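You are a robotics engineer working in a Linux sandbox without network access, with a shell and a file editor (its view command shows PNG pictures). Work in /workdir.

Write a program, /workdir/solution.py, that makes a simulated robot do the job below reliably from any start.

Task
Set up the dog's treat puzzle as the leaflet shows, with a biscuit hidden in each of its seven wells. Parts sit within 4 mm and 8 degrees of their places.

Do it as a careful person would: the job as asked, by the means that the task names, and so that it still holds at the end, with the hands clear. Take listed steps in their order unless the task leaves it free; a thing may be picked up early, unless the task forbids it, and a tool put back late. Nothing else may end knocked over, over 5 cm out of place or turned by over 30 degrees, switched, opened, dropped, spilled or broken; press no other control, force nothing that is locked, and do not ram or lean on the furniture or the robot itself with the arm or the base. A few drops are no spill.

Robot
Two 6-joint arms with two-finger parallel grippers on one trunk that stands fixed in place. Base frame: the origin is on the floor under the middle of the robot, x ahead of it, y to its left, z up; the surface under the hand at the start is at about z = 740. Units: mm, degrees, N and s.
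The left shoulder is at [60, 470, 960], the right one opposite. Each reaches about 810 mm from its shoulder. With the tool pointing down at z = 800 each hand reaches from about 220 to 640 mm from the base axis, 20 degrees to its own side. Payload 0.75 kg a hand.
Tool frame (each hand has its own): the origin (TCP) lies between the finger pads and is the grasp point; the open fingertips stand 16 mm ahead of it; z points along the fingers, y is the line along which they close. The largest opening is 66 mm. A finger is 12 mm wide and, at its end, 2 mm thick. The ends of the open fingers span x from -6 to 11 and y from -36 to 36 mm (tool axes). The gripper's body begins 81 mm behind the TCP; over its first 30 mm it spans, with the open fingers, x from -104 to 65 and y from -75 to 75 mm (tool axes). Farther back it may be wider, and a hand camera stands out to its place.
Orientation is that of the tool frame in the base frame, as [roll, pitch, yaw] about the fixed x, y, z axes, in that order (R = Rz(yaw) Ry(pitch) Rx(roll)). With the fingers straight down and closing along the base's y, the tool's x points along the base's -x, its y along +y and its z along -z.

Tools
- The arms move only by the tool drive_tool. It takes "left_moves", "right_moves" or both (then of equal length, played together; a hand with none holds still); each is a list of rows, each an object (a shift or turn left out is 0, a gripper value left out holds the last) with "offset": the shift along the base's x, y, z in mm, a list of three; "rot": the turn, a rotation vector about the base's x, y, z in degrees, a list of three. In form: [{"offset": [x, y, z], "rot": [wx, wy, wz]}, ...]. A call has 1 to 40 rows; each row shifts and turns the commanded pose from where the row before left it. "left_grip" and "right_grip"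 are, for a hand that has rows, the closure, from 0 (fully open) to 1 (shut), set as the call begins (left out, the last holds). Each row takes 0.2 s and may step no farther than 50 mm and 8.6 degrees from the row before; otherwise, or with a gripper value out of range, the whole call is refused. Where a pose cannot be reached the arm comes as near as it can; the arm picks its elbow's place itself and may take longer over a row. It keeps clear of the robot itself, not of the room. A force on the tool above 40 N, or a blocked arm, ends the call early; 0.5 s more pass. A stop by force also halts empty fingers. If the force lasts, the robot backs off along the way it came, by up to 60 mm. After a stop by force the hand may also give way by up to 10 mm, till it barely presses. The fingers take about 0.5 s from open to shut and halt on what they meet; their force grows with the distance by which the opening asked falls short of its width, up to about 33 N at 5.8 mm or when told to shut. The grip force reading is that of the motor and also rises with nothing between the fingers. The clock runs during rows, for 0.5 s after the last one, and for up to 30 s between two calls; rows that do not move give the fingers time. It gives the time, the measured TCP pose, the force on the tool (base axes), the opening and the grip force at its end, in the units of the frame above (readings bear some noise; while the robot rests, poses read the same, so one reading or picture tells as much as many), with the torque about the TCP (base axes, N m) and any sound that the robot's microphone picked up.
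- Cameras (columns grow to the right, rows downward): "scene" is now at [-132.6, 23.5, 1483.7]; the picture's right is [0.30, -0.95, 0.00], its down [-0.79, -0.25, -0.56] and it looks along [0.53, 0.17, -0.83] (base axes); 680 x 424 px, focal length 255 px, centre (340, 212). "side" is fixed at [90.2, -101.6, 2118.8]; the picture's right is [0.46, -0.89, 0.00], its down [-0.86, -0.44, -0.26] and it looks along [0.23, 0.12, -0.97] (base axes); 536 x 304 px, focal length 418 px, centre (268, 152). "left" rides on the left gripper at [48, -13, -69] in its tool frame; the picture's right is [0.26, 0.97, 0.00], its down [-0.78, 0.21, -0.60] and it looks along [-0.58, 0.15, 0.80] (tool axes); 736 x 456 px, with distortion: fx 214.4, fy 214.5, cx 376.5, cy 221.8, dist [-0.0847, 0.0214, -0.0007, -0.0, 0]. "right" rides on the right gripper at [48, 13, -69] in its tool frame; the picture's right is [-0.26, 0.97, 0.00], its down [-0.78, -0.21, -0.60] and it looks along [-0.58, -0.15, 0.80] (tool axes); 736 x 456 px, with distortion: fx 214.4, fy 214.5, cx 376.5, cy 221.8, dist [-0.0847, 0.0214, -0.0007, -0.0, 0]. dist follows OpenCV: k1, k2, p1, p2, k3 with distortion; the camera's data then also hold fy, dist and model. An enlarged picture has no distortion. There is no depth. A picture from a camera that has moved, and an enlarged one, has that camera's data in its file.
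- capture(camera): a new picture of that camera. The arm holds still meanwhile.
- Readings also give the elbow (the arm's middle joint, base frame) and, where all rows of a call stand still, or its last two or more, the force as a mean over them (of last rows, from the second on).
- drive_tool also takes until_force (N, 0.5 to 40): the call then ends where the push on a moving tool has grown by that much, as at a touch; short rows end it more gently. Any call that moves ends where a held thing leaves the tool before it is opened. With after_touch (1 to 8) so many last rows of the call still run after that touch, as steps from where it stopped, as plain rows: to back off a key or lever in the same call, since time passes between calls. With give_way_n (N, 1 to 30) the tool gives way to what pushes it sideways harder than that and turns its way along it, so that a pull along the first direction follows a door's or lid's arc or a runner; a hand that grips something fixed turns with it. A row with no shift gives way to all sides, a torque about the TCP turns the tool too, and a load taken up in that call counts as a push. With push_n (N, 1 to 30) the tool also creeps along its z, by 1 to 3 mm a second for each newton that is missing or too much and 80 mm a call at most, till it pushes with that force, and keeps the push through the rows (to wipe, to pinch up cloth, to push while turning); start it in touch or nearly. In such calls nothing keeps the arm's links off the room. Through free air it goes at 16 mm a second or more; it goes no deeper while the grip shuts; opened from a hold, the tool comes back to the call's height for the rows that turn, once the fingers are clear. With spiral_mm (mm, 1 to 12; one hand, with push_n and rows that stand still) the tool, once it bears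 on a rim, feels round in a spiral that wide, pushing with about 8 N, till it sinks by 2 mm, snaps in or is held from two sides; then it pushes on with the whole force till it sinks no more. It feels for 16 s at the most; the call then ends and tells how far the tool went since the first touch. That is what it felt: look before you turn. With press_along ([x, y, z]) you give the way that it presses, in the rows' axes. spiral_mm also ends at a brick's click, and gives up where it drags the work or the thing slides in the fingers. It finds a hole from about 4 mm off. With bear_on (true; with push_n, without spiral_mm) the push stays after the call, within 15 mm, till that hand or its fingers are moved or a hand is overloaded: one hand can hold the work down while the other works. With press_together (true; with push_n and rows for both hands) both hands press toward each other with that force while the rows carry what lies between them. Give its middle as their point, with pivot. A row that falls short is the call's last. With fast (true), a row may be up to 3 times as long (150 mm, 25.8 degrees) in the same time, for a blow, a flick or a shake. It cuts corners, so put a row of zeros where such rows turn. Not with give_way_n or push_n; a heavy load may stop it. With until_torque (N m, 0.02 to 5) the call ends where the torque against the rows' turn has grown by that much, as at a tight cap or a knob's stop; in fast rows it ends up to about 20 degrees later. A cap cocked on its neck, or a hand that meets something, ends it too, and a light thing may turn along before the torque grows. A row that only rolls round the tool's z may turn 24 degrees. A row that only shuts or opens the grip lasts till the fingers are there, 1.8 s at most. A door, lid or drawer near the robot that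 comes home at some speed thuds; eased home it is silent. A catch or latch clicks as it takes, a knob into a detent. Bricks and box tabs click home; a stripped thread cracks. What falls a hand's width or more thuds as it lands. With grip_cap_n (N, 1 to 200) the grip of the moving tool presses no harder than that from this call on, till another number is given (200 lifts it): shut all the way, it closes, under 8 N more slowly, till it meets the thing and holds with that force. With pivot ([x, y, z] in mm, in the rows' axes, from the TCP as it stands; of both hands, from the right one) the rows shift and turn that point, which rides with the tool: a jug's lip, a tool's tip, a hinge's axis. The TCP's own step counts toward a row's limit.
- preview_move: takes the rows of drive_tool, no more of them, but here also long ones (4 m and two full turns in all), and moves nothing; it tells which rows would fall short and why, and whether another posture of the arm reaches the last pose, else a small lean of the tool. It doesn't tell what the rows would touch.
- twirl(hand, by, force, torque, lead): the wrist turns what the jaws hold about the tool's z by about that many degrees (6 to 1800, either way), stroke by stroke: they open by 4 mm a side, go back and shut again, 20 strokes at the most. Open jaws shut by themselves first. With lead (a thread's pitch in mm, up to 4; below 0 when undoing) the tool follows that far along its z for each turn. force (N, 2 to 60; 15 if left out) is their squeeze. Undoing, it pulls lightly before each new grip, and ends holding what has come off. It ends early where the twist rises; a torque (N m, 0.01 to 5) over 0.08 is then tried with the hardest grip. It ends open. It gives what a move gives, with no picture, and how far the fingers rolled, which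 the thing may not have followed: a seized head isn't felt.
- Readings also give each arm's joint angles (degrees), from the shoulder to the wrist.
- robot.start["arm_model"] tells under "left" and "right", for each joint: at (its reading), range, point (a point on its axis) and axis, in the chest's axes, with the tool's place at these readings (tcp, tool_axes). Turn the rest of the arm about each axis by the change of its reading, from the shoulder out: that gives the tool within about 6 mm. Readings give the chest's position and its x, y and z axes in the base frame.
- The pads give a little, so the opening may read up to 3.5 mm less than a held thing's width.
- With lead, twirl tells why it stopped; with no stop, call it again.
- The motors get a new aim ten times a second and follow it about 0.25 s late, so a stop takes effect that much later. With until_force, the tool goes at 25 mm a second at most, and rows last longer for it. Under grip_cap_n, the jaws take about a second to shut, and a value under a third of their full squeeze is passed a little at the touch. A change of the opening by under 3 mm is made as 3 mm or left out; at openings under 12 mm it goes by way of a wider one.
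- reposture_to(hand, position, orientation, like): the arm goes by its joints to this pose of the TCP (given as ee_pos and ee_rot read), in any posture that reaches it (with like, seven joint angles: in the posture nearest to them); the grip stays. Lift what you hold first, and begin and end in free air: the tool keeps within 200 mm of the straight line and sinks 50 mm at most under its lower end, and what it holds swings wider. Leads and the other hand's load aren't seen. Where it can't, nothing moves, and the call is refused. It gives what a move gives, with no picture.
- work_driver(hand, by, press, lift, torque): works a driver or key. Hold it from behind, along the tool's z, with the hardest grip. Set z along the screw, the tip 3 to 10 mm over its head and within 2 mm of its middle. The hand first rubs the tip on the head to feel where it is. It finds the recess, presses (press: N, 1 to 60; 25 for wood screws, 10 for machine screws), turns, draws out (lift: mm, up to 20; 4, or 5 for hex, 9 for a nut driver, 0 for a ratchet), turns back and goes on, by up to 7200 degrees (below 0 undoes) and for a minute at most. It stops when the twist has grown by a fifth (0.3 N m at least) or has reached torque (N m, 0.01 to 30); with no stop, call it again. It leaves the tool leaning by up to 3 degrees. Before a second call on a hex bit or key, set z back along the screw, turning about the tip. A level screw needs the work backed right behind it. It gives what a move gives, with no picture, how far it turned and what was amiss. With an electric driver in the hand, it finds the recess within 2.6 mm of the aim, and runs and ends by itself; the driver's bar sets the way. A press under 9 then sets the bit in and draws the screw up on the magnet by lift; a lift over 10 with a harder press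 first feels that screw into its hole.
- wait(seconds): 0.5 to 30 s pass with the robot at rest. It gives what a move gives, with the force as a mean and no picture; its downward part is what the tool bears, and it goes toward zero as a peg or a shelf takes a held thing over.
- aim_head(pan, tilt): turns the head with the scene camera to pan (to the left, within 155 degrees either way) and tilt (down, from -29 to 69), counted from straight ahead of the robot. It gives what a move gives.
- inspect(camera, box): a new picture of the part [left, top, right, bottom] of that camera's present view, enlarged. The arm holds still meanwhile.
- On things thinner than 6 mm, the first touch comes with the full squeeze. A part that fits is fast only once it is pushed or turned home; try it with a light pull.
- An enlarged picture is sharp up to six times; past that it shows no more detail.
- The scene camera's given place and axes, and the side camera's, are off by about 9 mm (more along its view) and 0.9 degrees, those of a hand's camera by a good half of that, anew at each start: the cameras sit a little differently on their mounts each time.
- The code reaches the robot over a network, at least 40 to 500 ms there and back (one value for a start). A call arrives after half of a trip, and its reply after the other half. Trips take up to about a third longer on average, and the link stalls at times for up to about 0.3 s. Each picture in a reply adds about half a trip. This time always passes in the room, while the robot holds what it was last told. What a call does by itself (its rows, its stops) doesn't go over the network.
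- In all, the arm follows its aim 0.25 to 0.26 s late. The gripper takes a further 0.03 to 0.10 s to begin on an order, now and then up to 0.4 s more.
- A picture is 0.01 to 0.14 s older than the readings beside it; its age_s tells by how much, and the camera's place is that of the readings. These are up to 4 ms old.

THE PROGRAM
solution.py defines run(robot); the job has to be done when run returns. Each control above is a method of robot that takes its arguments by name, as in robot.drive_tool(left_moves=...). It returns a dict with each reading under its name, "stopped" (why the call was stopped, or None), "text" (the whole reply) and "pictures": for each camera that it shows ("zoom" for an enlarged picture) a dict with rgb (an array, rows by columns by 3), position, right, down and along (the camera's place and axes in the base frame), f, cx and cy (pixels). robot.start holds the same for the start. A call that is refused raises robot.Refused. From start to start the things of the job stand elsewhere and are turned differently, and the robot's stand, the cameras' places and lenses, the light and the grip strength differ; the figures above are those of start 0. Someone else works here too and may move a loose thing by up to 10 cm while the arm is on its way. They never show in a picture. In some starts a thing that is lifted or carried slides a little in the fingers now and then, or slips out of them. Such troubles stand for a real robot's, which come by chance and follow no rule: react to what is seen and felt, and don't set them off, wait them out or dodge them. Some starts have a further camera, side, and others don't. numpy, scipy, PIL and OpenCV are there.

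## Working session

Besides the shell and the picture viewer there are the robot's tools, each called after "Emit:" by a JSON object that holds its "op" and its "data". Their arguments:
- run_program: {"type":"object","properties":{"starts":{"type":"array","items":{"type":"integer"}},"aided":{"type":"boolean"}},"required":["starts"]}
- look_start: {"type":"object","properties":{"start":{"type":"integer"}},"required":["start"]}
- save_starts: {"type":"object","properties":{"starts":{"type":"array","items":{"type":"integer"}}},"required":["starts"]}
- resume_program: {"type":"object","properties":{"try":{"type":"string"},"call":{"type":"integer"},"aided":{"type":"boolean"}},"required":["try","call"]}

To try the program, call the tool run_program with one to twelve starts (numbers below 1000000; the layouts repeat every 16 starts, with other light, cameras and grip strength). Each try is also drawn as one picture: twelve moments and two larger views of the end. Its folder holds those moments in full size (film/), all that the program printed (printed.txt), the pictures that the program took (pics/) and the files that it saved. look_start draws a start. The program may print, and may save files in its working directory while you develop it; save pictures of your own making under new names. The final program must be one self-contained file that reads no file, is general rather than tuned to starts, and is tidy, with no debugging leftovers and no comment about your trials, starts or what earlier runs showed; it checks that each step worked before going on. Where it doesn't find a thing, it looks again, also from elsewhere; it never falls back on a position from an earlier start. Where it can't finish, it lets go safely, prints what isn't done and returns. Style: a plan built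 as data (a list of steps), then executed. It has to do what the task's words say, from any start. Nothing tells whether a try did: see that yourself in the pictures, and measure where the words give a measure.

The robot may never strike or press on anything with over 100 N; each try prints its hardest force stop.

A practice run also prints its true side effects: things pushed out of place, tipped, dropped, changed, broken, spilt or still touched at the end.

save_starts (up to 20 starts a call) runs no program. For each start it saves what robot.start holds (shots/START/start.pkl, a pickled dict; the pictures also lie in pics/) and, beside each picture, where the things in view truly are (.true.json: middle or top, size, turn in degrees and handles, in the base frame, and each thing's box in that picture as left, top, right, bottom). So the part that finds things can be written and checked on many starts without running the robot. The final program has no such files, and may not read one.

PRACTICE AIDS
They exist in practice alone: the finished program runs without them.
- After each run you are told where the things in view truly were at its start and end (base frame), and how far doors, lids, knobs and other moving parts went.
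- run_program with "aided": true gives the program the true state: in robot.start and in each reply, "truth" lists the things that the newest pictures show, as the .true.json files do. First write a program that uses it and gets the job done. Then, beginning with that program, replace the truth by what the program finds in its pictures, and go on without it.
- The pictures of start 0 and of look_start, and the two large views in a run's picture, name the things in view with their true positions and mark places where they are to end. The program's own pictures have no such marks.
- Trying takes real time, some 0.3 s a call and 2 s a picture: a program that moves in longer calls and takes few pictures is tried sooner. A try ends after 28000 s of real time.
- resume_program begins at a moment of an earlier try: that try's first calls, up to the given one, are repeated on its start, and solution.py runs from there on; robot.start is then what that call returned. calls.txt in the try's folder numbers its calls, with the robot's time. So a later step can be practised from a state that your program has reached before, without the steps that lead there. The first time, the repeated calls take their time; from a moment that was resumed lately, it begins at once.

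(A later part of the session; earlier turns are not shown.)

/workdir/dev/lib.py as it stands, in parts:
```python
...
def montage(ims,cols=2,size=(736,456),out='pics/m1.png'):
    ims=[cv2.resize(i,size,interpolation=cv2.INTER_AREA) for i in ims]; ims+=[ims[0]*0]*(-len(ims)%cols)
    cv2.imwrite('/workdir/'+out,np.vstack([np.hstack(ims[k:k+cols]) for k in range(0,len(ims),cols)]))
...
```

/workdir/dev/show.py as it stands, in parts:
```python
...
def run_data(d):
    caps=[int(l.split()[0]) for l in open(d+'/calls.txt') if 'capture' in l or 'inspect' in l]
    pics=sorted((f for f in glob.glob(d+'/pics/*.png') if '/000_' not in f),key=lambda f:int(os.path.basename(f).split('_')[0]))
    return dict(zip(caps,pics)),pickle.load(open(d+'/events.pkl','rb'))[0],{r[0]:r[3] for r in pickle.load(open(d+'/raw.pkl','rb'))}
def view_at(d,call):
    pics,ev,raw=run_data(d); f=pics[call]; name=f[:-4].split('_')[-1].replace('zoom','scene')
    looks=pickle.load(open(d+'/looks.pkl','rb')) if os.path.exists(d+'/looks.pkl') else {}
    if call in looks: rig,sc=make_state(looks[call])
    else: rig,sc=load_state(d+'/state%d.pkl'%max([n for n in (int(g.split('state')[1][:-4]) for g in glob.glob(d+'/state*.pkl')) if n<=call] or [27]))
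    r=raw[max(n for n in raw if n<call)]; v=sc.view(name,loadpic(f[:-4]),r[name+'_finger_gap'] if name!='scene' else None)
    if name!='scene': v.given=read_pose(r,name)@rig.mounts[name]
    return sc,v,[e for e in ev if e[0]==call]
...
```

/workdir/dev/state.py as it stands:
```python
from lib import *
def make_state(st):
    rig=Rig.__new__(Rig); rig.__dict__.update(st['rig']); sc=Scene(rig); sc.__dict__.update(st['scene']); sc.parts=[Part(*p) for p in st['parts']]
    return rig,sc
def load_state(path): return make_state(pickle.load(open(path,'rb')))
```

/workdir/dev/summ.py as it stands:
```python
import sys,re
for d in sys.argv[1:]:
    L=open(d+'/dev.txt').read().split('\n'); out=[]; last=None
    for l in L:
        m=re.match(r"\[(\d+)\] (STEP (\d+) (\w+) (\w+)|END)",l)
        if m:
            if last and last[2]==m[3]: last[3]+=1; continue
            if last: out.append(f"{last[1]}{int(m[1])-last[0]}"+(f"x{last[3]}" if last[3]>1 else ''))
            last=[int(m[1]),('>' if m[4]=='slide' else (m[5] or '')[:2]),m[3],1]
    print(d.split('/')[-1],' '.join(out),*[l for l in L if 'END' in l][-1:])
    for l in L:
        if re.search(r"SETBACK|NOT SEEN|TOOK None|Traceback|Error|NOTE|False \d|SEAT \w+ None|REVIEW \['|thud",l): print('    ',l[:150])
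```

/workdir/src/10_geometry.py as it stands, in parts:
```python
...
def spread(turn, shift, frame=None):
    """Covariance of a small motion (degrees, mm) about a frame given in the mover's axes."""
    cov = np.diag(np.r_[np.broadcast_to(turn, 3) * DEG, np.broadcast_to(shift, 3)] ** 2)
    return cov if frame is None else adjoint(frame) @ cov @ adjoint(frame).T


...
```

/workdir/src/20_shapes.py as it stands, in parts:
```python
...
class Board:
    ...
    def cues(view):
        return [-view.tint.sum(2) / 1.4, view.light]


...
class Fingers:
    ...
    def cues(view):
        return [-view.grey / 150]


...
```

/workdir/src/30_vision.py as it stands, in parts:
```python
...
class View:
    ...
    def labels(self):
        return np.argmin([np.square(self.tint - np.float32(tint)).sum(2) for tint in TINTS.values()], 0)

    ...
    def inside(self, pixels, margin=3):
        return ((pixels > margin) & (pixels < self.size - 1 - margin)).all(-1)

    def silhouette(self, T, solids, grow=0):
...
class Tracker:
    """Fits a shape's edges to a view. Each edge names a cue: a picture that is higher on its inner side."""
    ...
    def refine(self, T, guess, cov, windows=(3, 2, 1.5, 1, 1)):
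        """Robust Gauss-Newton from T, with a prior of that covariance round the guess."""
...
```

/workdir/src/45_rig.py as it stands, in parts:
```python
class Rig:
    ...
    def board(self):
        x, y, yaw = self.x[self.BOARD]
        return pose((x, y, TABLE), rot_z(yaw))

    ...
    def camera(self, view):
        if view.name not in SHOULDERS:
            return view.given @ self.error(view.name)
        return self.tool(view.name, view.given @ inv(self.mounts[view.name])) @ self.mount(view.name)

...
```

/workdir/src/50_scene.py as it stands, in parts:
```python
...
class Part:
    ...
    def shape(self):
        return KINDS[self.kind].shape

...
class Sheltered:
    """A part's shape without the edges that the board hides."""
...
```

View /workdir/pics/m1.png

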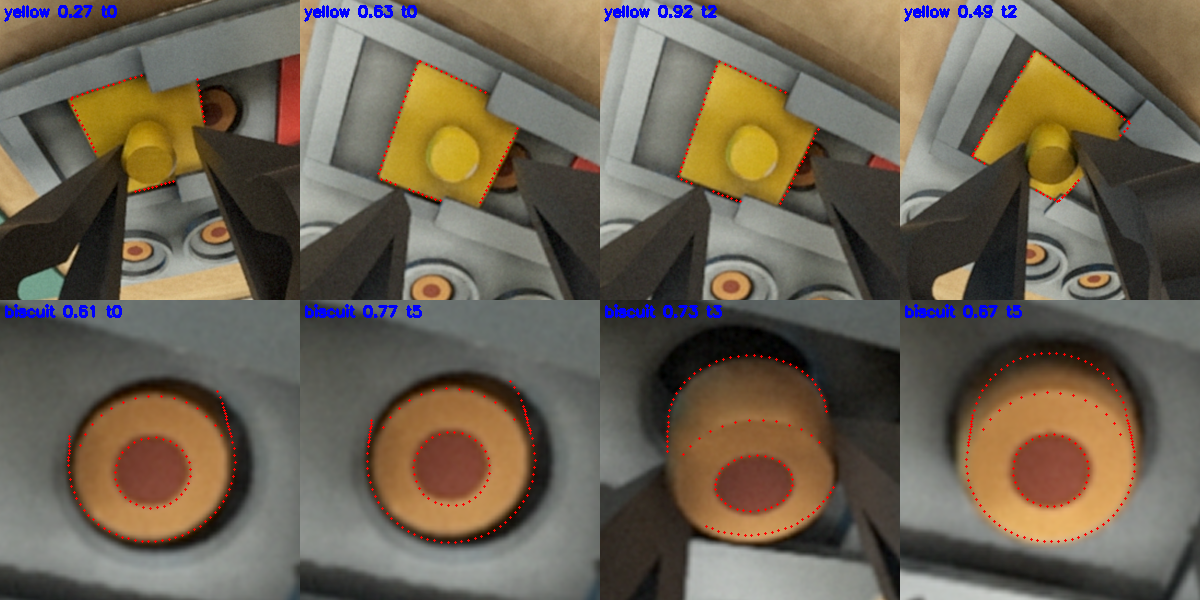

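```bash
cd /workdir && cat > dev/t3.py <<'E'
from show import *
for a in sys.argv[1:]:
    d,call,k=a.split(':'); sc,v,ev=view_at('runs/'+d,int(call)); e=[e for e in ev if e[2]!='board'][int(k)]
    B=[b for b in ev if b[2]=='board']
    W=sc.rig.board@inv(B[0][3]) if B else sc.rig.camera(v)
    P=W@e[3]; tr=Tracker(v,Sheltered(KINDS[e[2]].shape,inv(sc.rig.board)@P),KINDS[e[2]].cues(v))
    fit=tr.refine(e[3],e[3],spread(.1,.1),(1,)); inside=v.silhouette(e[3],KINDS[e[2]].shape.clear,-1)&~tr.blocked
    lab=np.bincount(v.labels[inside],minlength=10)/inside.sum()
    print(a,e[2],f'{e[4]:.2f} match {fit.match:.2f}',fit.count,{n:round(float(x),2) for n,x in zip(TINTS,lab) if x>.03},np.median(v.tint[inside],0),sc.casts[v.name])
E
python3 dev/t3.py 013_start2:427:0 013_start2:440:1 013_start2:446:0; for s in 0 1 3 6 7; do grep -B3 "SETBACK a yellow" runs/013_start$s/dev.txt | grep track | head -1 | cut -c1-110; done; sed -n '/left the tool/,$p' runs/013_start6/dev.txt | grep -v ' board 0' | sed 's/ F \[.*//' | cut -c1-170 | sed -n '1p;7,16p'; grep -B9 -m1 "left the tool" runs/013_start6/dev.txt | cut -c1-130 | head -9
```

```text
013_start2:427:0 yellow 0.27 match 0.82 45 {'grey': 0.1, 'orange': 0.68, 'yellow': 0.2} [0.3 1.5] [-0.02  0.06]
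013_start2:440:1 yellow 0.63 match 0.63 68 {'grey': 0.05, 'orange': 0.16, 'yellow': 0.76} [0.27 1.34] [-0.02  0.06]
013_start2:446:0 yellow 0.49 match 0.59 59 {'orange': 0.55, 'yellow': 0.43} [0.3  1.45] [-0.02  0.06]
[236]   track yellow 0.37 at [ 27.7 -43.   26.9] lean 0.1 yaw 0.4 true [ 27.2 -43.5  27.5] tilt 0 yaw 1
[378]   track yellow 0.35 at [ 26.6 -43.2  27.7] lean 0.1 yaw 0.1 true [ 27.3 -42.5  27.5] tilt 0 yaw 0
[262]   track yellow 0.37 at [ 61.4 -41.7  27.4] lean 0.1 yaw 0.0 true [ 61.  -43.   27.5] tilt 0 yaw 0
[304]   track yellow 0.23 at [ 61.8 -42.1  27.4] lean 0.1 yaw -0.6 true [ 62.1 -43.4  27.5] tilt 0 yaw 0
[242]   track yellow 0.34 at [ 27.3 -43.1  27. ] lean 0.0 yaw -0.2 true [ 27.6 -44.   27.5] tilt 0 yaw 0
[534] REPLY drive_tool stopped in row 8 (left hand): the held thing left the tool; the commanded pose is now the measured one time_s: 1312.1 | left_ee_pos: [446.3, 201.0,
[545] STEP 15 put orange to (-32.0, 46.0) t 1325 cpu 199 real 1613
[545] TAKE orange 0.59 at [-197.8   26.7    5.5] lean 6.9 yaw 82.5 left tilt 25 cost 2.1 final True
[546]   follow left [463.4 164.5 827.7] -> [-0.2  0.9  0.5 -0.1 -0.2  0. ] q [-30.  30.  98. -32.  37.  85.]
[547] SETBACK a orange part is not where it was
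[548]   follow left [463.2 165.4 850. ] -> [-2.2 -0.2  0.8  0.2  0.  -0.5] q [-31.  27.  98. -29.  40.  82.]
[549]   follow left [ 260.  520. 1020.] -> [ 0.6  0.7  0.3 -0.1 -0.2  0.1] q [ 13. -29. 125.   2.  83.  12.]
[550] reposture [ 0.5 -0.   0.  -0.5  0.2  0.6] time_s: 1351.9 | left_ee_pos: [260.8, 520.1, 1020.2] | left_ee_rot: [179.5, 0.1, -179.9] | left_wrist_force: [1.0, -0.9, 0
[558] SURVEY 15 front 248.0 [('gre', 0.83), ('ora', 0.8), ('ora', 0.6)]
[558] STEP 15 put orange to (-32.0, 46.0) t 1356 cpu 207 real 1644
[558] TAKE orange 0.60 at [-197.9   26.4    5.4] lean 6.4 yaw 82.5 left tilt 20 cost 2.0 final True
[527] STEP 15 put orange to (-32.0, 46.0) t 1292 cpu 193 real 1577
[527] TAKE orange 0.86 at [-248.8    6.3    6.1] lean 5.7 yaw 82.6 left tilt 20 cost 2.0 final True
[528]   follow left [438.6 210.  828.4] -> [-0.4 -1.8  1.4 -0.3 -0.3 -0. ] q [-30.  24. 105. -19.  38.  75.]
[529]   found orange 0.93 at [-249.4    4.     7.2] lean 0.1 yaw 82.6 true [-250.4    3.5    6.5] tilt 0
[530]   follow left [439.6 211.6 817.7] -> [ 0.  -0.2 -0.8  0.1 -0.2  0.1] q [-30.  25. 107. -21.  34.  57.]
[531]   track orange 0.93 at [-249.4    3.9    6.9] lean 0.4 yaw 82.6 true [-250.4    3.5    6.5] tilt 0
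[532]   move left [  0.    0.2 -27.5   0.    0.5  -0.1] -> [-0.   1.1 -0.4  0.5  0.2 -0.2] F [-4.6  1.7  1.3]
[533]   gap 0 -> 38.3 force 7.6 moved [ 0.6  0.3 -0.4]
[533] TOOK ('left', 20, 290, 1.8, True)
```

```bash
cd /workdir && python3 - <<'E'
import sys; sys.path.insert(0,'dev')
from show import *
pics,ev,raw=run_data('runs/013_start6')
im=cv2.imread(pics[547]); z=[e for e in ev if 538<e[0]<546 and e[2]=='orange']
print([(e[0],round(e[4],2)) for e in z]); print(raw[534]['text'][-420:])
montage([im,cv2.imread(pics[z[0][0]])],2,(560,347))
E
grep -n '"name"' runs/013_start6/film/*.json 2>/dev/null | head -2; python3 - <<'E'
import pickle
E
```

```text
[(543, np.float32(0.8)), (544, np.float32(0.59))]
ight_gripper_force: 0.0
right_joint angles: [-13.8, -29.6, 0.0, 125.6, -1.1, 84.4, -16.3]
right_elbow: [-34.1, -446.9, 1249.9]
left joints allow a turn about the tool's z of: [120.0, -220.0]
chest position: [0.0, 0.0, 959.9]
chest axes: [[1.0, 0.0, 0.0], [0.0, 1.0, 0.0], [0.0, 0.0, 1.0]]
head pan, tilt: [-0.1, 49.9]
stopped in row 8 (left hand): the held thing left the tool; the commanded pose is now the measured one
```

View /workdir/pics/m1.png

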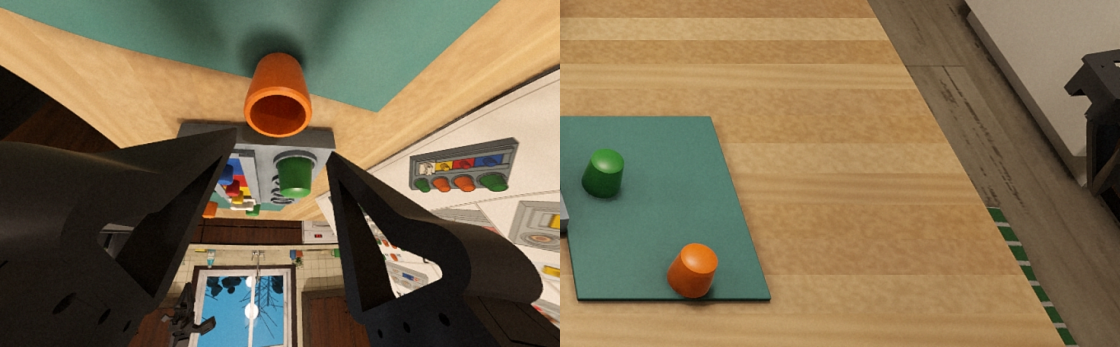

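```bash
cd /workdir; python3 dev/summ.py runs/013_start5 runs/013_start7 runs/013_start1 | grep '^     ' | tr -s ' ' | tr '\n' ';' | cut -c1-900; echo; awk '/STEP 11 /,/STEP 12 /' runs/013_start5/dev.txt | grep -v ' board 0' | sed 's/ F \[.*//; s/yellow/ye/g' | cut -c1-120 | sed -n '1,42p'
```

```text
 [61] TOOK None; [170] FIT biscuit False 9; [253] SEAT red None; [255] SEAT red None; [275] SEAT red None; [277] SEAT red None; [318] SEAT yellow None; [320] SEAT yellow None; [332] SEAT yellow None; [334] SEAT yellow None; [374] SEAT yellow None; [376] SEAT yellow None; [390] SEAT yellow None; [392] SEAT yellow None; [404] SEAT yellow None; [406] SEAT yellow None; [420] SEAT yellow None; [422] SEAT yellow None; [436] SEAT yellow None; [438] SEAT yellow None; [547] FIT bone False 58; [70] FIT biscuit False 5; [231] SEAT yellow None; [234] TOOK None; [242] SETBACK a yellow part is not in its place; [255] TOOK None; [350] FIT green False 7; [136] FIT biscuit False 6; [151] FIT biscuit False 2; [166] FIT biscuit False 2; [180] FIT biscuit False 2; [201] FIT biscuit False 9; [217] FIT biscuit False 4; [232] FIT biscuit False 2; [322] SEAT red None; [326] SEAT red None; [378] SETBACK a yellow

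[304] STEP 11 put ye to (80.3, -43.0) t 722 cpu 102 real 880
[304] TAKE ye 0.93 at [  31.7 -140.8    0.3] lean 0.0 yaw 62.2 left tilt 15 cost 0.8 final True
[305]   follow left [363.3  57.2 811.6] -> [ 1.4 -1.2  0.4 -0.1 -0.1 -0. ] q [-57.  35.  88.  12.  47. -51.]
[306]   found ye 0.88 at [  30.9 -140.2   -0.4] lean 0.1 yaw 62.6 true [  32.  -140.    -0.5] tilt 0 yaw 63
[307]   follow left [364.   57.9 791.9] -> [ 1.   0.7  0.6 -0.2 -0.1 -0.2] q [-56.  37.  89.  13.  44. -52.]
[308]   track ye 0.90 at [  30.7 -139.2   -1.2] lean 0.1 yaw 62.4 true [  32.  -140.    -0.5] tilt 0 yaw 63
[309]   move left [ -0.   -0.5 -24.4   0.2   0.    0. ] -> [-0.2  0.8 -1.1 -0.1  0.3  0.1]
[310]   gap 0 -> 19.8 force 17.3 moved [ 0.7 -0.5 -0.9]
[310] TOOK ('left', 15, 10, 0.8, True)
[311]   follow left [464.1   6.  819.3] -> [-2.7  1.4 -4.7  0.6  0.7 -0. ] q [-46.  54.  52. -11.  63.  34.]
[312]   track ye 0.84 at [ 82.4 -42.8  47.4] lean 0.9 yaw -0.7 true [ 82.  -43.   48.5] tilt 1 yaw 0
[313]   move left [ 1.4 -0.1 -5.8  0.3 -0.5  0.7] -> [ 0.1  0.4  0.3 -0.2  0.5  0.1]
[314]   move left [ -2.9   2.5 -15.7   1.3   0.5  -0.1] -> [ 1.1 -1.1  0.5 -0.7  0.3 -0.2]
[315]   track ye 0.83 at [ 80.5 -43.7  26.8] lean 0.8 yaw -0.3 true [ 80.  -43.   28.5] tilt 0 yaw 1
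[315] FIT ye True 5
[316]   gap 27 -> 26.8 force 0.0 moved [-0.1  0.4 -1.7]
[317]   follow left [461.1   9.5 831.2] -> [ 1.6  1.8  1.   0.1 -0.2 -0.3] q [-45.  53.  50. -10.  67.  33.]
[318]   track ye 0.63 at [ 80.4 -43.6  26.6] lean 0.1 yaw -0.3 true [ 80.  -43.   27.5] tilt 0 yaw 0
[318]   track ye 0.92 at [ 79.6 -43.3  30.5] lean 1.4 yaw 0.0 true [ 80.  -43.   27.5] tilt 0 yaw 0
[318] SEAT ye None
[318] STEP 11 put ye to (80.3, -43.0) t 748 cpu 106 real 912
[318] TAKE ye 0.88 at [ 79.6 -43.3  30.5] lean 1.4 yaw 0.0 left tilt 15 cost 0.4 final True
[319]   follow left [460.8  10.2 841.8] -> [ 0.1 -0.4  2.2 -0.3 -0.4 -0.3] q [-48.  48.  57.  -3.  60.  -1.]
[320]   found ye 0.92 at [ 81.3 -40.1  27.1] lean 0.0 yaw 89.9 true [ 80.  -43.   27.5] tilt 0 yaw 0
[320]   track ye 0.66 at [ 79.9 -42.4  26.9] lean 0.1 yaw -0.0 true [ 80.  -43.   27.5] tilt 0 yaw 0
[320]   track ye 0.92 at [ 79.7 -42.9  30.3] lean 2.5 yaw -0.5 true [ 80.  -43.   27.5] tilt 0 yaw 0
[320] SEAT ye None
[321]   follow left [462.4  11.3 822.6] -> [-1.3  1.4 -1.2  0.1  0.2 -0.2] q [-47.  50.  57.  -5.  59.   1.]
[322]   track ye 0.85 at [ 79.6 -43.   30. ] lean 2.1 yaw -0.5 true [ 80.  -43.   27.5] tilt 0 yaw 0
[323]   move left [  0.5  -2.3 -22.1   0.2  -0.5   0.2] -> [ 0.6  0.1  0.6 -0.3  0.4 -0.1]
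[324]   gap 0 -> 20.3 force 17.9 moved [ 0.6 -1.8  0.2]
[324] TOOK ('left', 15, 40, 0.4, True)
[325]   follow left [463.5   5.9 819.3] -> [ 0.5 -1.3 -0.4 -0.1 -0.1  0.1] q [-48.  51.  56.  -1.  58.  -2.]
[326]   track ye 0.80 at [ 83.  -41.1  46.6] lean 3.5 yaw 1.0 true [ 83.  -41.   46.5] tilt 3 yaw 1
[327]   move left [ 1.6  1.9 -4.9 -2.4  2.3 -1. ] -> [ 0.6  0.5 -0.2 -0.4  1.   0.1]
[328]   move left [ -3.2   2.3 -15.3   1.4  -0.   -0.1] -> [ 1.1  0.   2.4 -0.7  0.7 -0.1]
[329]   track ye 0.88 at [ 79.3 -42.6  28.9] lean 0.7 yaw 0.2 true [ 79.  -42.   29.5] tilt 2 yaw 0
[329] FIT ye True 5
[330]   gap 27 -> 27.4 force 0.1 moved [-1.7  1.8 -5.5]
[331]   follow left [462.5  11.2 834.5] -> [ 0.2  0.1 -1.1  0.1 -0.1 -0.1] q [-46.  51.  54.  -7.  63.   2.]
[332]   track ye 0.55 at [ 81.4 -42.2  26.9] lean 0.1 yaw -0.1 true [ 79.  -42.   27.5] tilt 0 yaw 0
[332]   track ye 0.90 at [ 78.8 -42.7  30.5] lean 1.9 yaw -0.5 true [ 79.  -42.   27.5] tilt 0 yaw 0
```

```bash
cd /workdir && wc -l src/*.py && cat src/10_geometry.py src/20_shapes.py
```

```text
   99 src/10_geometry.py
  205 src/20_shapes.py
  205 src/30_vision.py
   54 src/40_kinematics.py
   63 src/45_rig.py
  125 src/47_arm.py
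  283 src/50_scene.py
  174 src/60_planner.py
  420 src/70_job.py
 1628 total
import itertools
from collections import Counter
from contextlib import suppress
from dataclasses import dataclass
from functools import cached_property, lru_cache

import cv2
import numpy as np
from scipy.spatial.transform import Rotation

# ---------------------------------------------------------------- rigid motions
# Poses are 4 x 4 matrices in mm. A small motion is six numbers: a rotation
# vector (radians), then a shift, both in the axes of the thing that moves.

DEG = np.pi / 180
UP = np.array([0.0, 0.0, 1.0])
TABLE = 740.0


def pose(position=(0, 0, 0), rotation=np.eye(3)):
    T = np.zeros(np.broadcast_shapes(np.shape(position)[:-1], np.shape(rotation)[:-2]) + (4, 4))
    T[..., :3, :3], T[..., :3, 3], T[..., 3, 3] = rotation, position, 1
    return T


def turn_about(axis, degrees):
    i, j = (axis + 1) % 3, (axis + 2) % 3
    c, s = np.cos(degrees * DEG), np.sin(degrees * DEG)
    R = np.zeros(np.shape(degrees) + (3, 3))
    R[..., axis, axis], R[..., i, i], R[..., j, j], R[..., j, i], R[..., i, j] = 1, c, c, s, -s
    return R


def rot_y(degrees):
    return turn_about(1, degrees)


def rot_z(degrees):
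    return turn_about(2, degrees)


def inv(T):
    return pose(-T[:3, :3].T @ T[:3, 3], T[:3, :3].T)


def apply(T, points):
    if T.ndim > 2:
        return points @ T[:, :3, :3].transpose(0, 2, 1) + T[:, None, :3, 3]
    return np.asarray(points, float) @ T[:3, :3].T + T[:3, 3]


def motion(x):
    return pose(x[3:], Rotation.from_rotvec(x[:3]).as_matrix())


def motion_of(T):
    return np.r_[Rotation.from_matrix(T[:3, :3]).as_rotvec(), T[:3, 3]]


def raised(T, height):
    return pose(UP * height) @ T


def spun(T, degrees):
    """The pose turned about its own z."""
    return T @ pose(rotation=rot_z(degrees))


def norm(v):
    return float(np.linalg.norm(v))


def unit(v):
    return v / (np.linalg.norm(v, axis=-1, keepdims=True) + 1e-12)


def wrap(degrees, period=360):
    return (degrees + period / 2) % period - period / 2


def yaw_of(T):
    return np.arctan2(T[1, 0] - T[0, 1], T[0, 0] + T[1, 1]) / DEG


def lean_of(T):
    return np.arccos(np.clip(T[2, 2], -1, 1)) / DEG


def spread(turn, shift, frame=None):
    """Covariance of a small motion (degrees, mm) about a frame given in the mover's axes."""
    cov = np.diag(np.r_[np.broadcast_to(turn, 3) * DEG, np.broadcast_to(shift, 3)] ** 2)
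    return cov if frame is None else adjoint(frame) @ cov @ adjoint(frame).T


def adjoint(T):
    R = T[:3, :3]
    return np.block([[R, np.zeros((3, 3))], [np.cross(T[:3, 3], R.T).T, R]])


# ---------------------------------------------------------------- the things' shapes
# An edge point is a row: place (3), direction (3, anticlockwise round what it
# bounds as the camera sees it) and the number of the cue in which it shows.

COLOUR, LIGHT, CREASE, DOT = range(4)    # a crease shows as a step in light either way


def segment(a, b, cue, spacing=3.0):
    a, b = np.array(a, float), np.array(b, float)
    count = max(int(round(norm(b - a) / spacing)), 1)
    places = a + (np.arange(count)[:, None] + 0.5) / count * (b - a)
    return np.c_[places, np.tile(unit(b - a), (count, 1)), np.full(count, cue)]


def chain(corners, z, cue, spacing=3.0):
    return np.vstack([segment((*a, z), (*b, z), cue, spacing) for a, b in zip(corners, corners[1:])])


def circle(x, y, z, radius, cue=0, count=40, hole=False):
    angle = (np.arange(count) + 0.5) / count * 2 * np.pi
    out = np.c_[np.cos(angle), np.sin(angle), np.zeros(count)]
    return np.c_[(x, y, z) + radius * out, np.cross(UP, out) * (-1 if hole else 1), np.full(count, cue)]


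def turned(profile, x=0.0, y=0.0, count=40):
    """The corners of a round convex solid from its (radius, height) profile."""
    return np.vstack([circle(x, y, z, radius, count=count)[:, :3] for radius, z in profile])


def box(half_x, half_y, low, high, bevel=0.0):
    signs = np.array(list(itertools.product((-1, 1), repeat=3)))
    half = np.array([half_x, half_y, (high - low) / 2])
    return np.vstack([signs * (half - bevel * (1 - axis)) for axis in np.eye(3)]) + UP * (high + low) / 2


class Board:
    """The puzzle board: x runs along the track to its open end, y from the track to the ringed wells."""

    HALF = (130.0, 88.0)
    DECK, WALL, LIP, RING, WELL_FLOOR = 27.0, 33.9, 37.9, 34.4, 9.7
    TRACK_Y, RING_Y = -43.0, 46.0
    TRACK_WELLS = [(x, -43.0) for x in (-81.0, -27.0, 27.0)]
    RING_WELLS = [(x, 46.0) for x in (-96.0, -32.0, 32.0, 96.0)]
    INNER, OUTER, LIP_END, LIP_GAP = (108.4, 29.0), (119.7, 38.8), 51.8, 22.1
    ENTRY = (80.3, -43.0)

    def __init__(self):
        (x, y), (xi, yi), (xo, yo), end, gap = self.HALF, self.INNER, self.OUTER, self.LIP_END, self.LIP_GAP
        track = [chain([(-xo, gap), (end, gap), (end, yo), (-xo, yo), (-xo, gap)], self.LIP, LIGHT),
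                 chain([(-xo, -yo), (end, -yo), (end, -gap), (-xo, -gap), (-xo, -yo)], self.LIP, LIGHT),
                 chain([(end, -yo), (xo, -yo), (xo, yo), (end, yo)], self.WALL, LIGHT),
                 chain([(end, yi), (xi, yi), (xi, -yi), (end, -yi)], self.WALL, LIGHT),
                 chain([(-xo, gap), (-xo, -gap)], self.WALL, LIGHT),
                 chain([(-xi, -gap), (-xi, gap)], self.WALL, LIGHT)]
        rows = [np.vstack(track) + np.r_[0, self.TRACK_Y, np.zeros(5)],
                chain([(-x, -y), (x, -y), (x, y), (-x, y), (-x, -y)], self.DECK, COLOUR, 4.0)]
        for well in self.TRACK_WELLS + self.RING_WELLS:
            rows += [circle(*well, self.DECK - 2, 14.4, LIGHT, 30, hole=True),
                     circle(*well, self.WELL_FLOOR, 14.4, LIGHT, 16)]
        for well in self.RING_WELLS:
            rows += [circle(*well, self.RING, 28.0, LIGHT, 48),
                     circle(*well, self.RING, 24.8, LIGHT, 24, hole=True),
                     circle(*well, self.RING - 2.8, 23.0, LIGHT, 36, hole=True)]
        self.rows, self.eye, self.in_sight = np.vstack(rows), np.zeros(3), None
        self.solids = [box(*self.HALF, 0, self.LIP)]

    @classmethod
    def height(cls, x, y):
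        off = np.abs(y - cls.TRACK_Y)
        z = np.where((np.abs(x) < cls.HALF[0]) & (np.abs(y) < cls.HALF[1]), cls.DECK, 0.0)
        frame = (np.abs(x) < cls.OUTER[0]) & (off < cls.OUTER[1])
        z = np.where(frame & ((np.abs(x) > cls.INNER[0]) | (off > cls.INNER[1])), cls.WALL, z)
        z = np.where(frame & (x < cls.LIP_END) & (off > cls.LIP_GAP), cls.LIP, z)
        to_track = np.hypot(x + 27 - 54 * np.clip(np.round((x + 27) / 54), -1, 1), off)
        to_ring = np.hypot(x - 32 - 64 * np.clip(np.round((x - 32) / 64), -2, 1), y - cls.RING_Y)
        to_well = np.minimum(to_track, to_ring)
        z = np.where(to_well < 16.4, np.where(to_well < 14.4, cls.WELL_FLOOR, cls.DECK - 16.4 + to_well), z)
        return np.where((to_ring > 23) & (to_ring < 28), cls.RING - 1.55 * np.clip(24.8 - to_ring, 0, None), z)

    @classmethod
    def shows(cls, points, eye):
        """Which of the points the board itself does not hide from the eye."""
        reach = np.r_[np.arange(1.5, 30, 1.5), np.arange(30, 110, 3.0)]
        ray = points[:, None] + unit(eye - points)[:, None] * reach[:, None]
        return (cls.height(ray[..., 0], ray[..., 1]) < ray[..., 2] + 0.3).all(1)

    def edges(self, eye):
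        if self.in_sight is None or norm(eye - self.eye) > 0.03 * norm(eye):
            self.eye, self.in_sight = eye, self.rows[self.shows(self.rows[:, :3], eye)]
        return self.in_sight

    @staticmethod
    def cues(view):
        return [-view.tint.sum(2) / 1.4, view.light]


def outline(solids, eye, spacing):
    """Edge points on the outline of some convex solids, as the eye sees them."""
    to_middle = solids[0].mean(0) - eye
    ahead = unit(to_middle)
    right = unit(np.cross(ahead, np.eye(3)[np.abs(ahead).argmin()]))
    axes = np.array([right, np.cross(ahead, right), ahead]).T

    def flat(points):
        local = (points - eye) @ axes
        return local[:, :2] / np.maximum(local[:, 2:], 1) * norm(to_middle)

    rims = [solid[cv2.convexHull(np.float32(flat(solid)), clockwise=True, returnPoints=False)[:, 0]]
            for solid in solids]
    rows = []
    for rim in rims:
        sides = np.roll(rim, -1, 0) - rim
        ends = np.cumsum(np.linalg.norm(sides, axis=1))
        at = np.arange(0.5 * spacing, ends[-1], spacing)
        j = np.searchsorted(ends, at)
        places = rim[j] + sides[j] - unit(sides[j]) * (ends[j] - at)[:, None]
        free = np.ones(len(at), bool)
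        for other in (flat(r) for r in rims if r is not rim):
            along, to = unit(np.roll(other, -1, 0) - other), flat(places)[:, None] - other
            free &= (along[:, 0] * to[..., 1] - along[:, 1] * to[..., 0]).max(1) > 0.4
        rows.append(np.c_[places, unit(sides[j]), np.full(len(at), COLOUR)][free])
    return np.vstack(rows)


def slab(x_low, x_high, y_low, y_high, z):
    return np.array([[x, y, z] for x in (x_low, x_high) for y in (y_low, y_high)], float)


class Fingers:
    """Both fingers at an opening, in the tool's axes."""

    END = np.array([3.6, 0.0, 15.0])    # midway between their ends

    def __init__(self, gap):
        root = np.r_[slab(-21.2, 21.5, 5.2, 5.2, -43), slab(-14.0, 20.6, 25.0, 25.0, -43)]
        tip = np.r_[slab(-1.5, 7.5, 0, 0, 15), slab(-1.5, 8.7, 0.3, 0.3, 15), root]
        ring = circle(20.5, -56.0, 0, 11.5, count=16)[:, [0, 2, 1]]
        knuckle = np.r_[root, ring + (0, 6, 0), ring + (0, 28, 0)]
        carriage = np.r_[root, slab(-24, 20, 7, 30, -63), slab(-14, 20, 8, 40, -86)]
        self.solids = [(solid + (0, gap / 2, 0)) * (1, side, 1) for solid in (tip, knuckle, carriage) for side in (-1, 1)]

    def edges(self, eye):
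        rows = outline(self.solids[:2], eye, 1.0)
        return rows[rows[:, 2] > -29]

    @staticmethod
    def cues(view):
        return [-view.grey / 150]


class Shape:
    """A loose part as a few convex solids, standing on z = 0."""

    def __init__(self, solids, period=0, marks=(), shaded=0.0):
        self.solids = solids
        self.period = period    # it looks the same after a turn by so many degrees; 0 if it is round
        self.marks = np.vstack([np.zeros((0, 7)), *marks])     # edges on its top
        self.clear = [solid[solid[:, 2] >= shaded] for solid in solids]     # lower down its outline is lost in shade
        points = np.vstack(solids)
        self.radius, self.height = np.hypot(*points[:, :2].T).max(), points[:, 2].max()
        self.half_width, self.middle = points[:, 0].max(), self.clear[0][:, 2].mean()

    def edges(self, eye):
        places, along, cue = self.marks[:, :3], self.marks[:, 3:6], self.marks[:, 6]
        to_eye = unit(eye - places)
        facing = (np.cross(along, UP) * to_eye).sum(1) > 0.1
        shown = (to_eye[:, 2] > 0.15) & ((cue == DOT) | (norm(eye) < 300) & (facing | (cue == LIGHT)))
        return np.vstack([outline(self.clear, eye, self.radius / 20 + 0.5), self.marks[shown]])


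LOBES = list(itertools.product((-5.0, 5.0), (-17.0, 17.0)))
BISCUIT = Shape([turned([(12, 0), (13, 1.4), (13, 13.5), (11.9, 14.9)])],
                marks=[circle(0, 0, 15.1, 5.8, DOT, 32), circle(0, 0, 14.9, 11.9, CREASE, 40)])
CUP = Shape([turned([(22, 0), (22.2, 4), (18, 41.2), (6, 45)])], marks=[circle(0, 0, 41.2, 18, CREASE, 60)])
COVER = Shape([box(26.5, 28, 0, 4.5, 0.8), turned([(10, 4.5), (10, 25.6), (8.6, 27)], count=24)], 180)
BONE = Shape([box(26.5, 28, 0, 12.1, 0.8), box(6, 17, 12, 27, 2)]
             + [turned([(7, 12), (7, 26), (5, 28.1)], *lobe, 16) for lobe in LOBES], 180,
             [circle(*lobe, 28.1, 5, LIGHT, 12) for lobe in LOBES], shaded=11)

# Tints are log ratios of red to green and of green to blue, against the board's grey.
TINTS = {"wood": (0.21, 0.31), "mat": (-0.3, 0.07), "grey": (0.03, 0.03), "biscuit": (0.37, 0.54), "dot": (0.62, 0.24),
         "orange": (0.66, 0.95), "red": (1.0, 0.15), "yellow": (0.15, 0.85), "green": (-0.52, 0.7), "blue": (-0.25, -0.38)}


@dataclass
class Kind:
    shape: Shape
    tints: tuple        # the names of those that it shows
    pure: tuple         # the tint that its outline is measured against
    pale: float = 0.0   # how much its brightness counts as well

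    def cues(self, view):
        colour = self.pale * np.log(view.grey + 12) - np.hypot(*(view.tint - np.float32(self.pure)).transpose(2, 0, 1))
        return [colour, view.light, view.light, view.tint[..., 0] - view.tint[..., 1]]


KINDS = {"biscuit": Kind(BISCUIT, ("biscuit", "dot"), (0.6, 0.9)),
         "blue": Kind(COVER, ("blue",), (-0.5, -0.9)),
         "red": Kind(COVER, ("red", "dot"), (1.6, 0.15)),
         "yellow": Kind(COVER, ("yellow",), (0.15, 1.8)),
         "bone": Kind(BONE, ("grey",), (0.08, 0.08), 0.4),
         "green": Kind(CUP, ("green",), (-0.9, 1.0)),
         "orange": Kind(CUP, ("orange",), (0.9, 1.4))}
```

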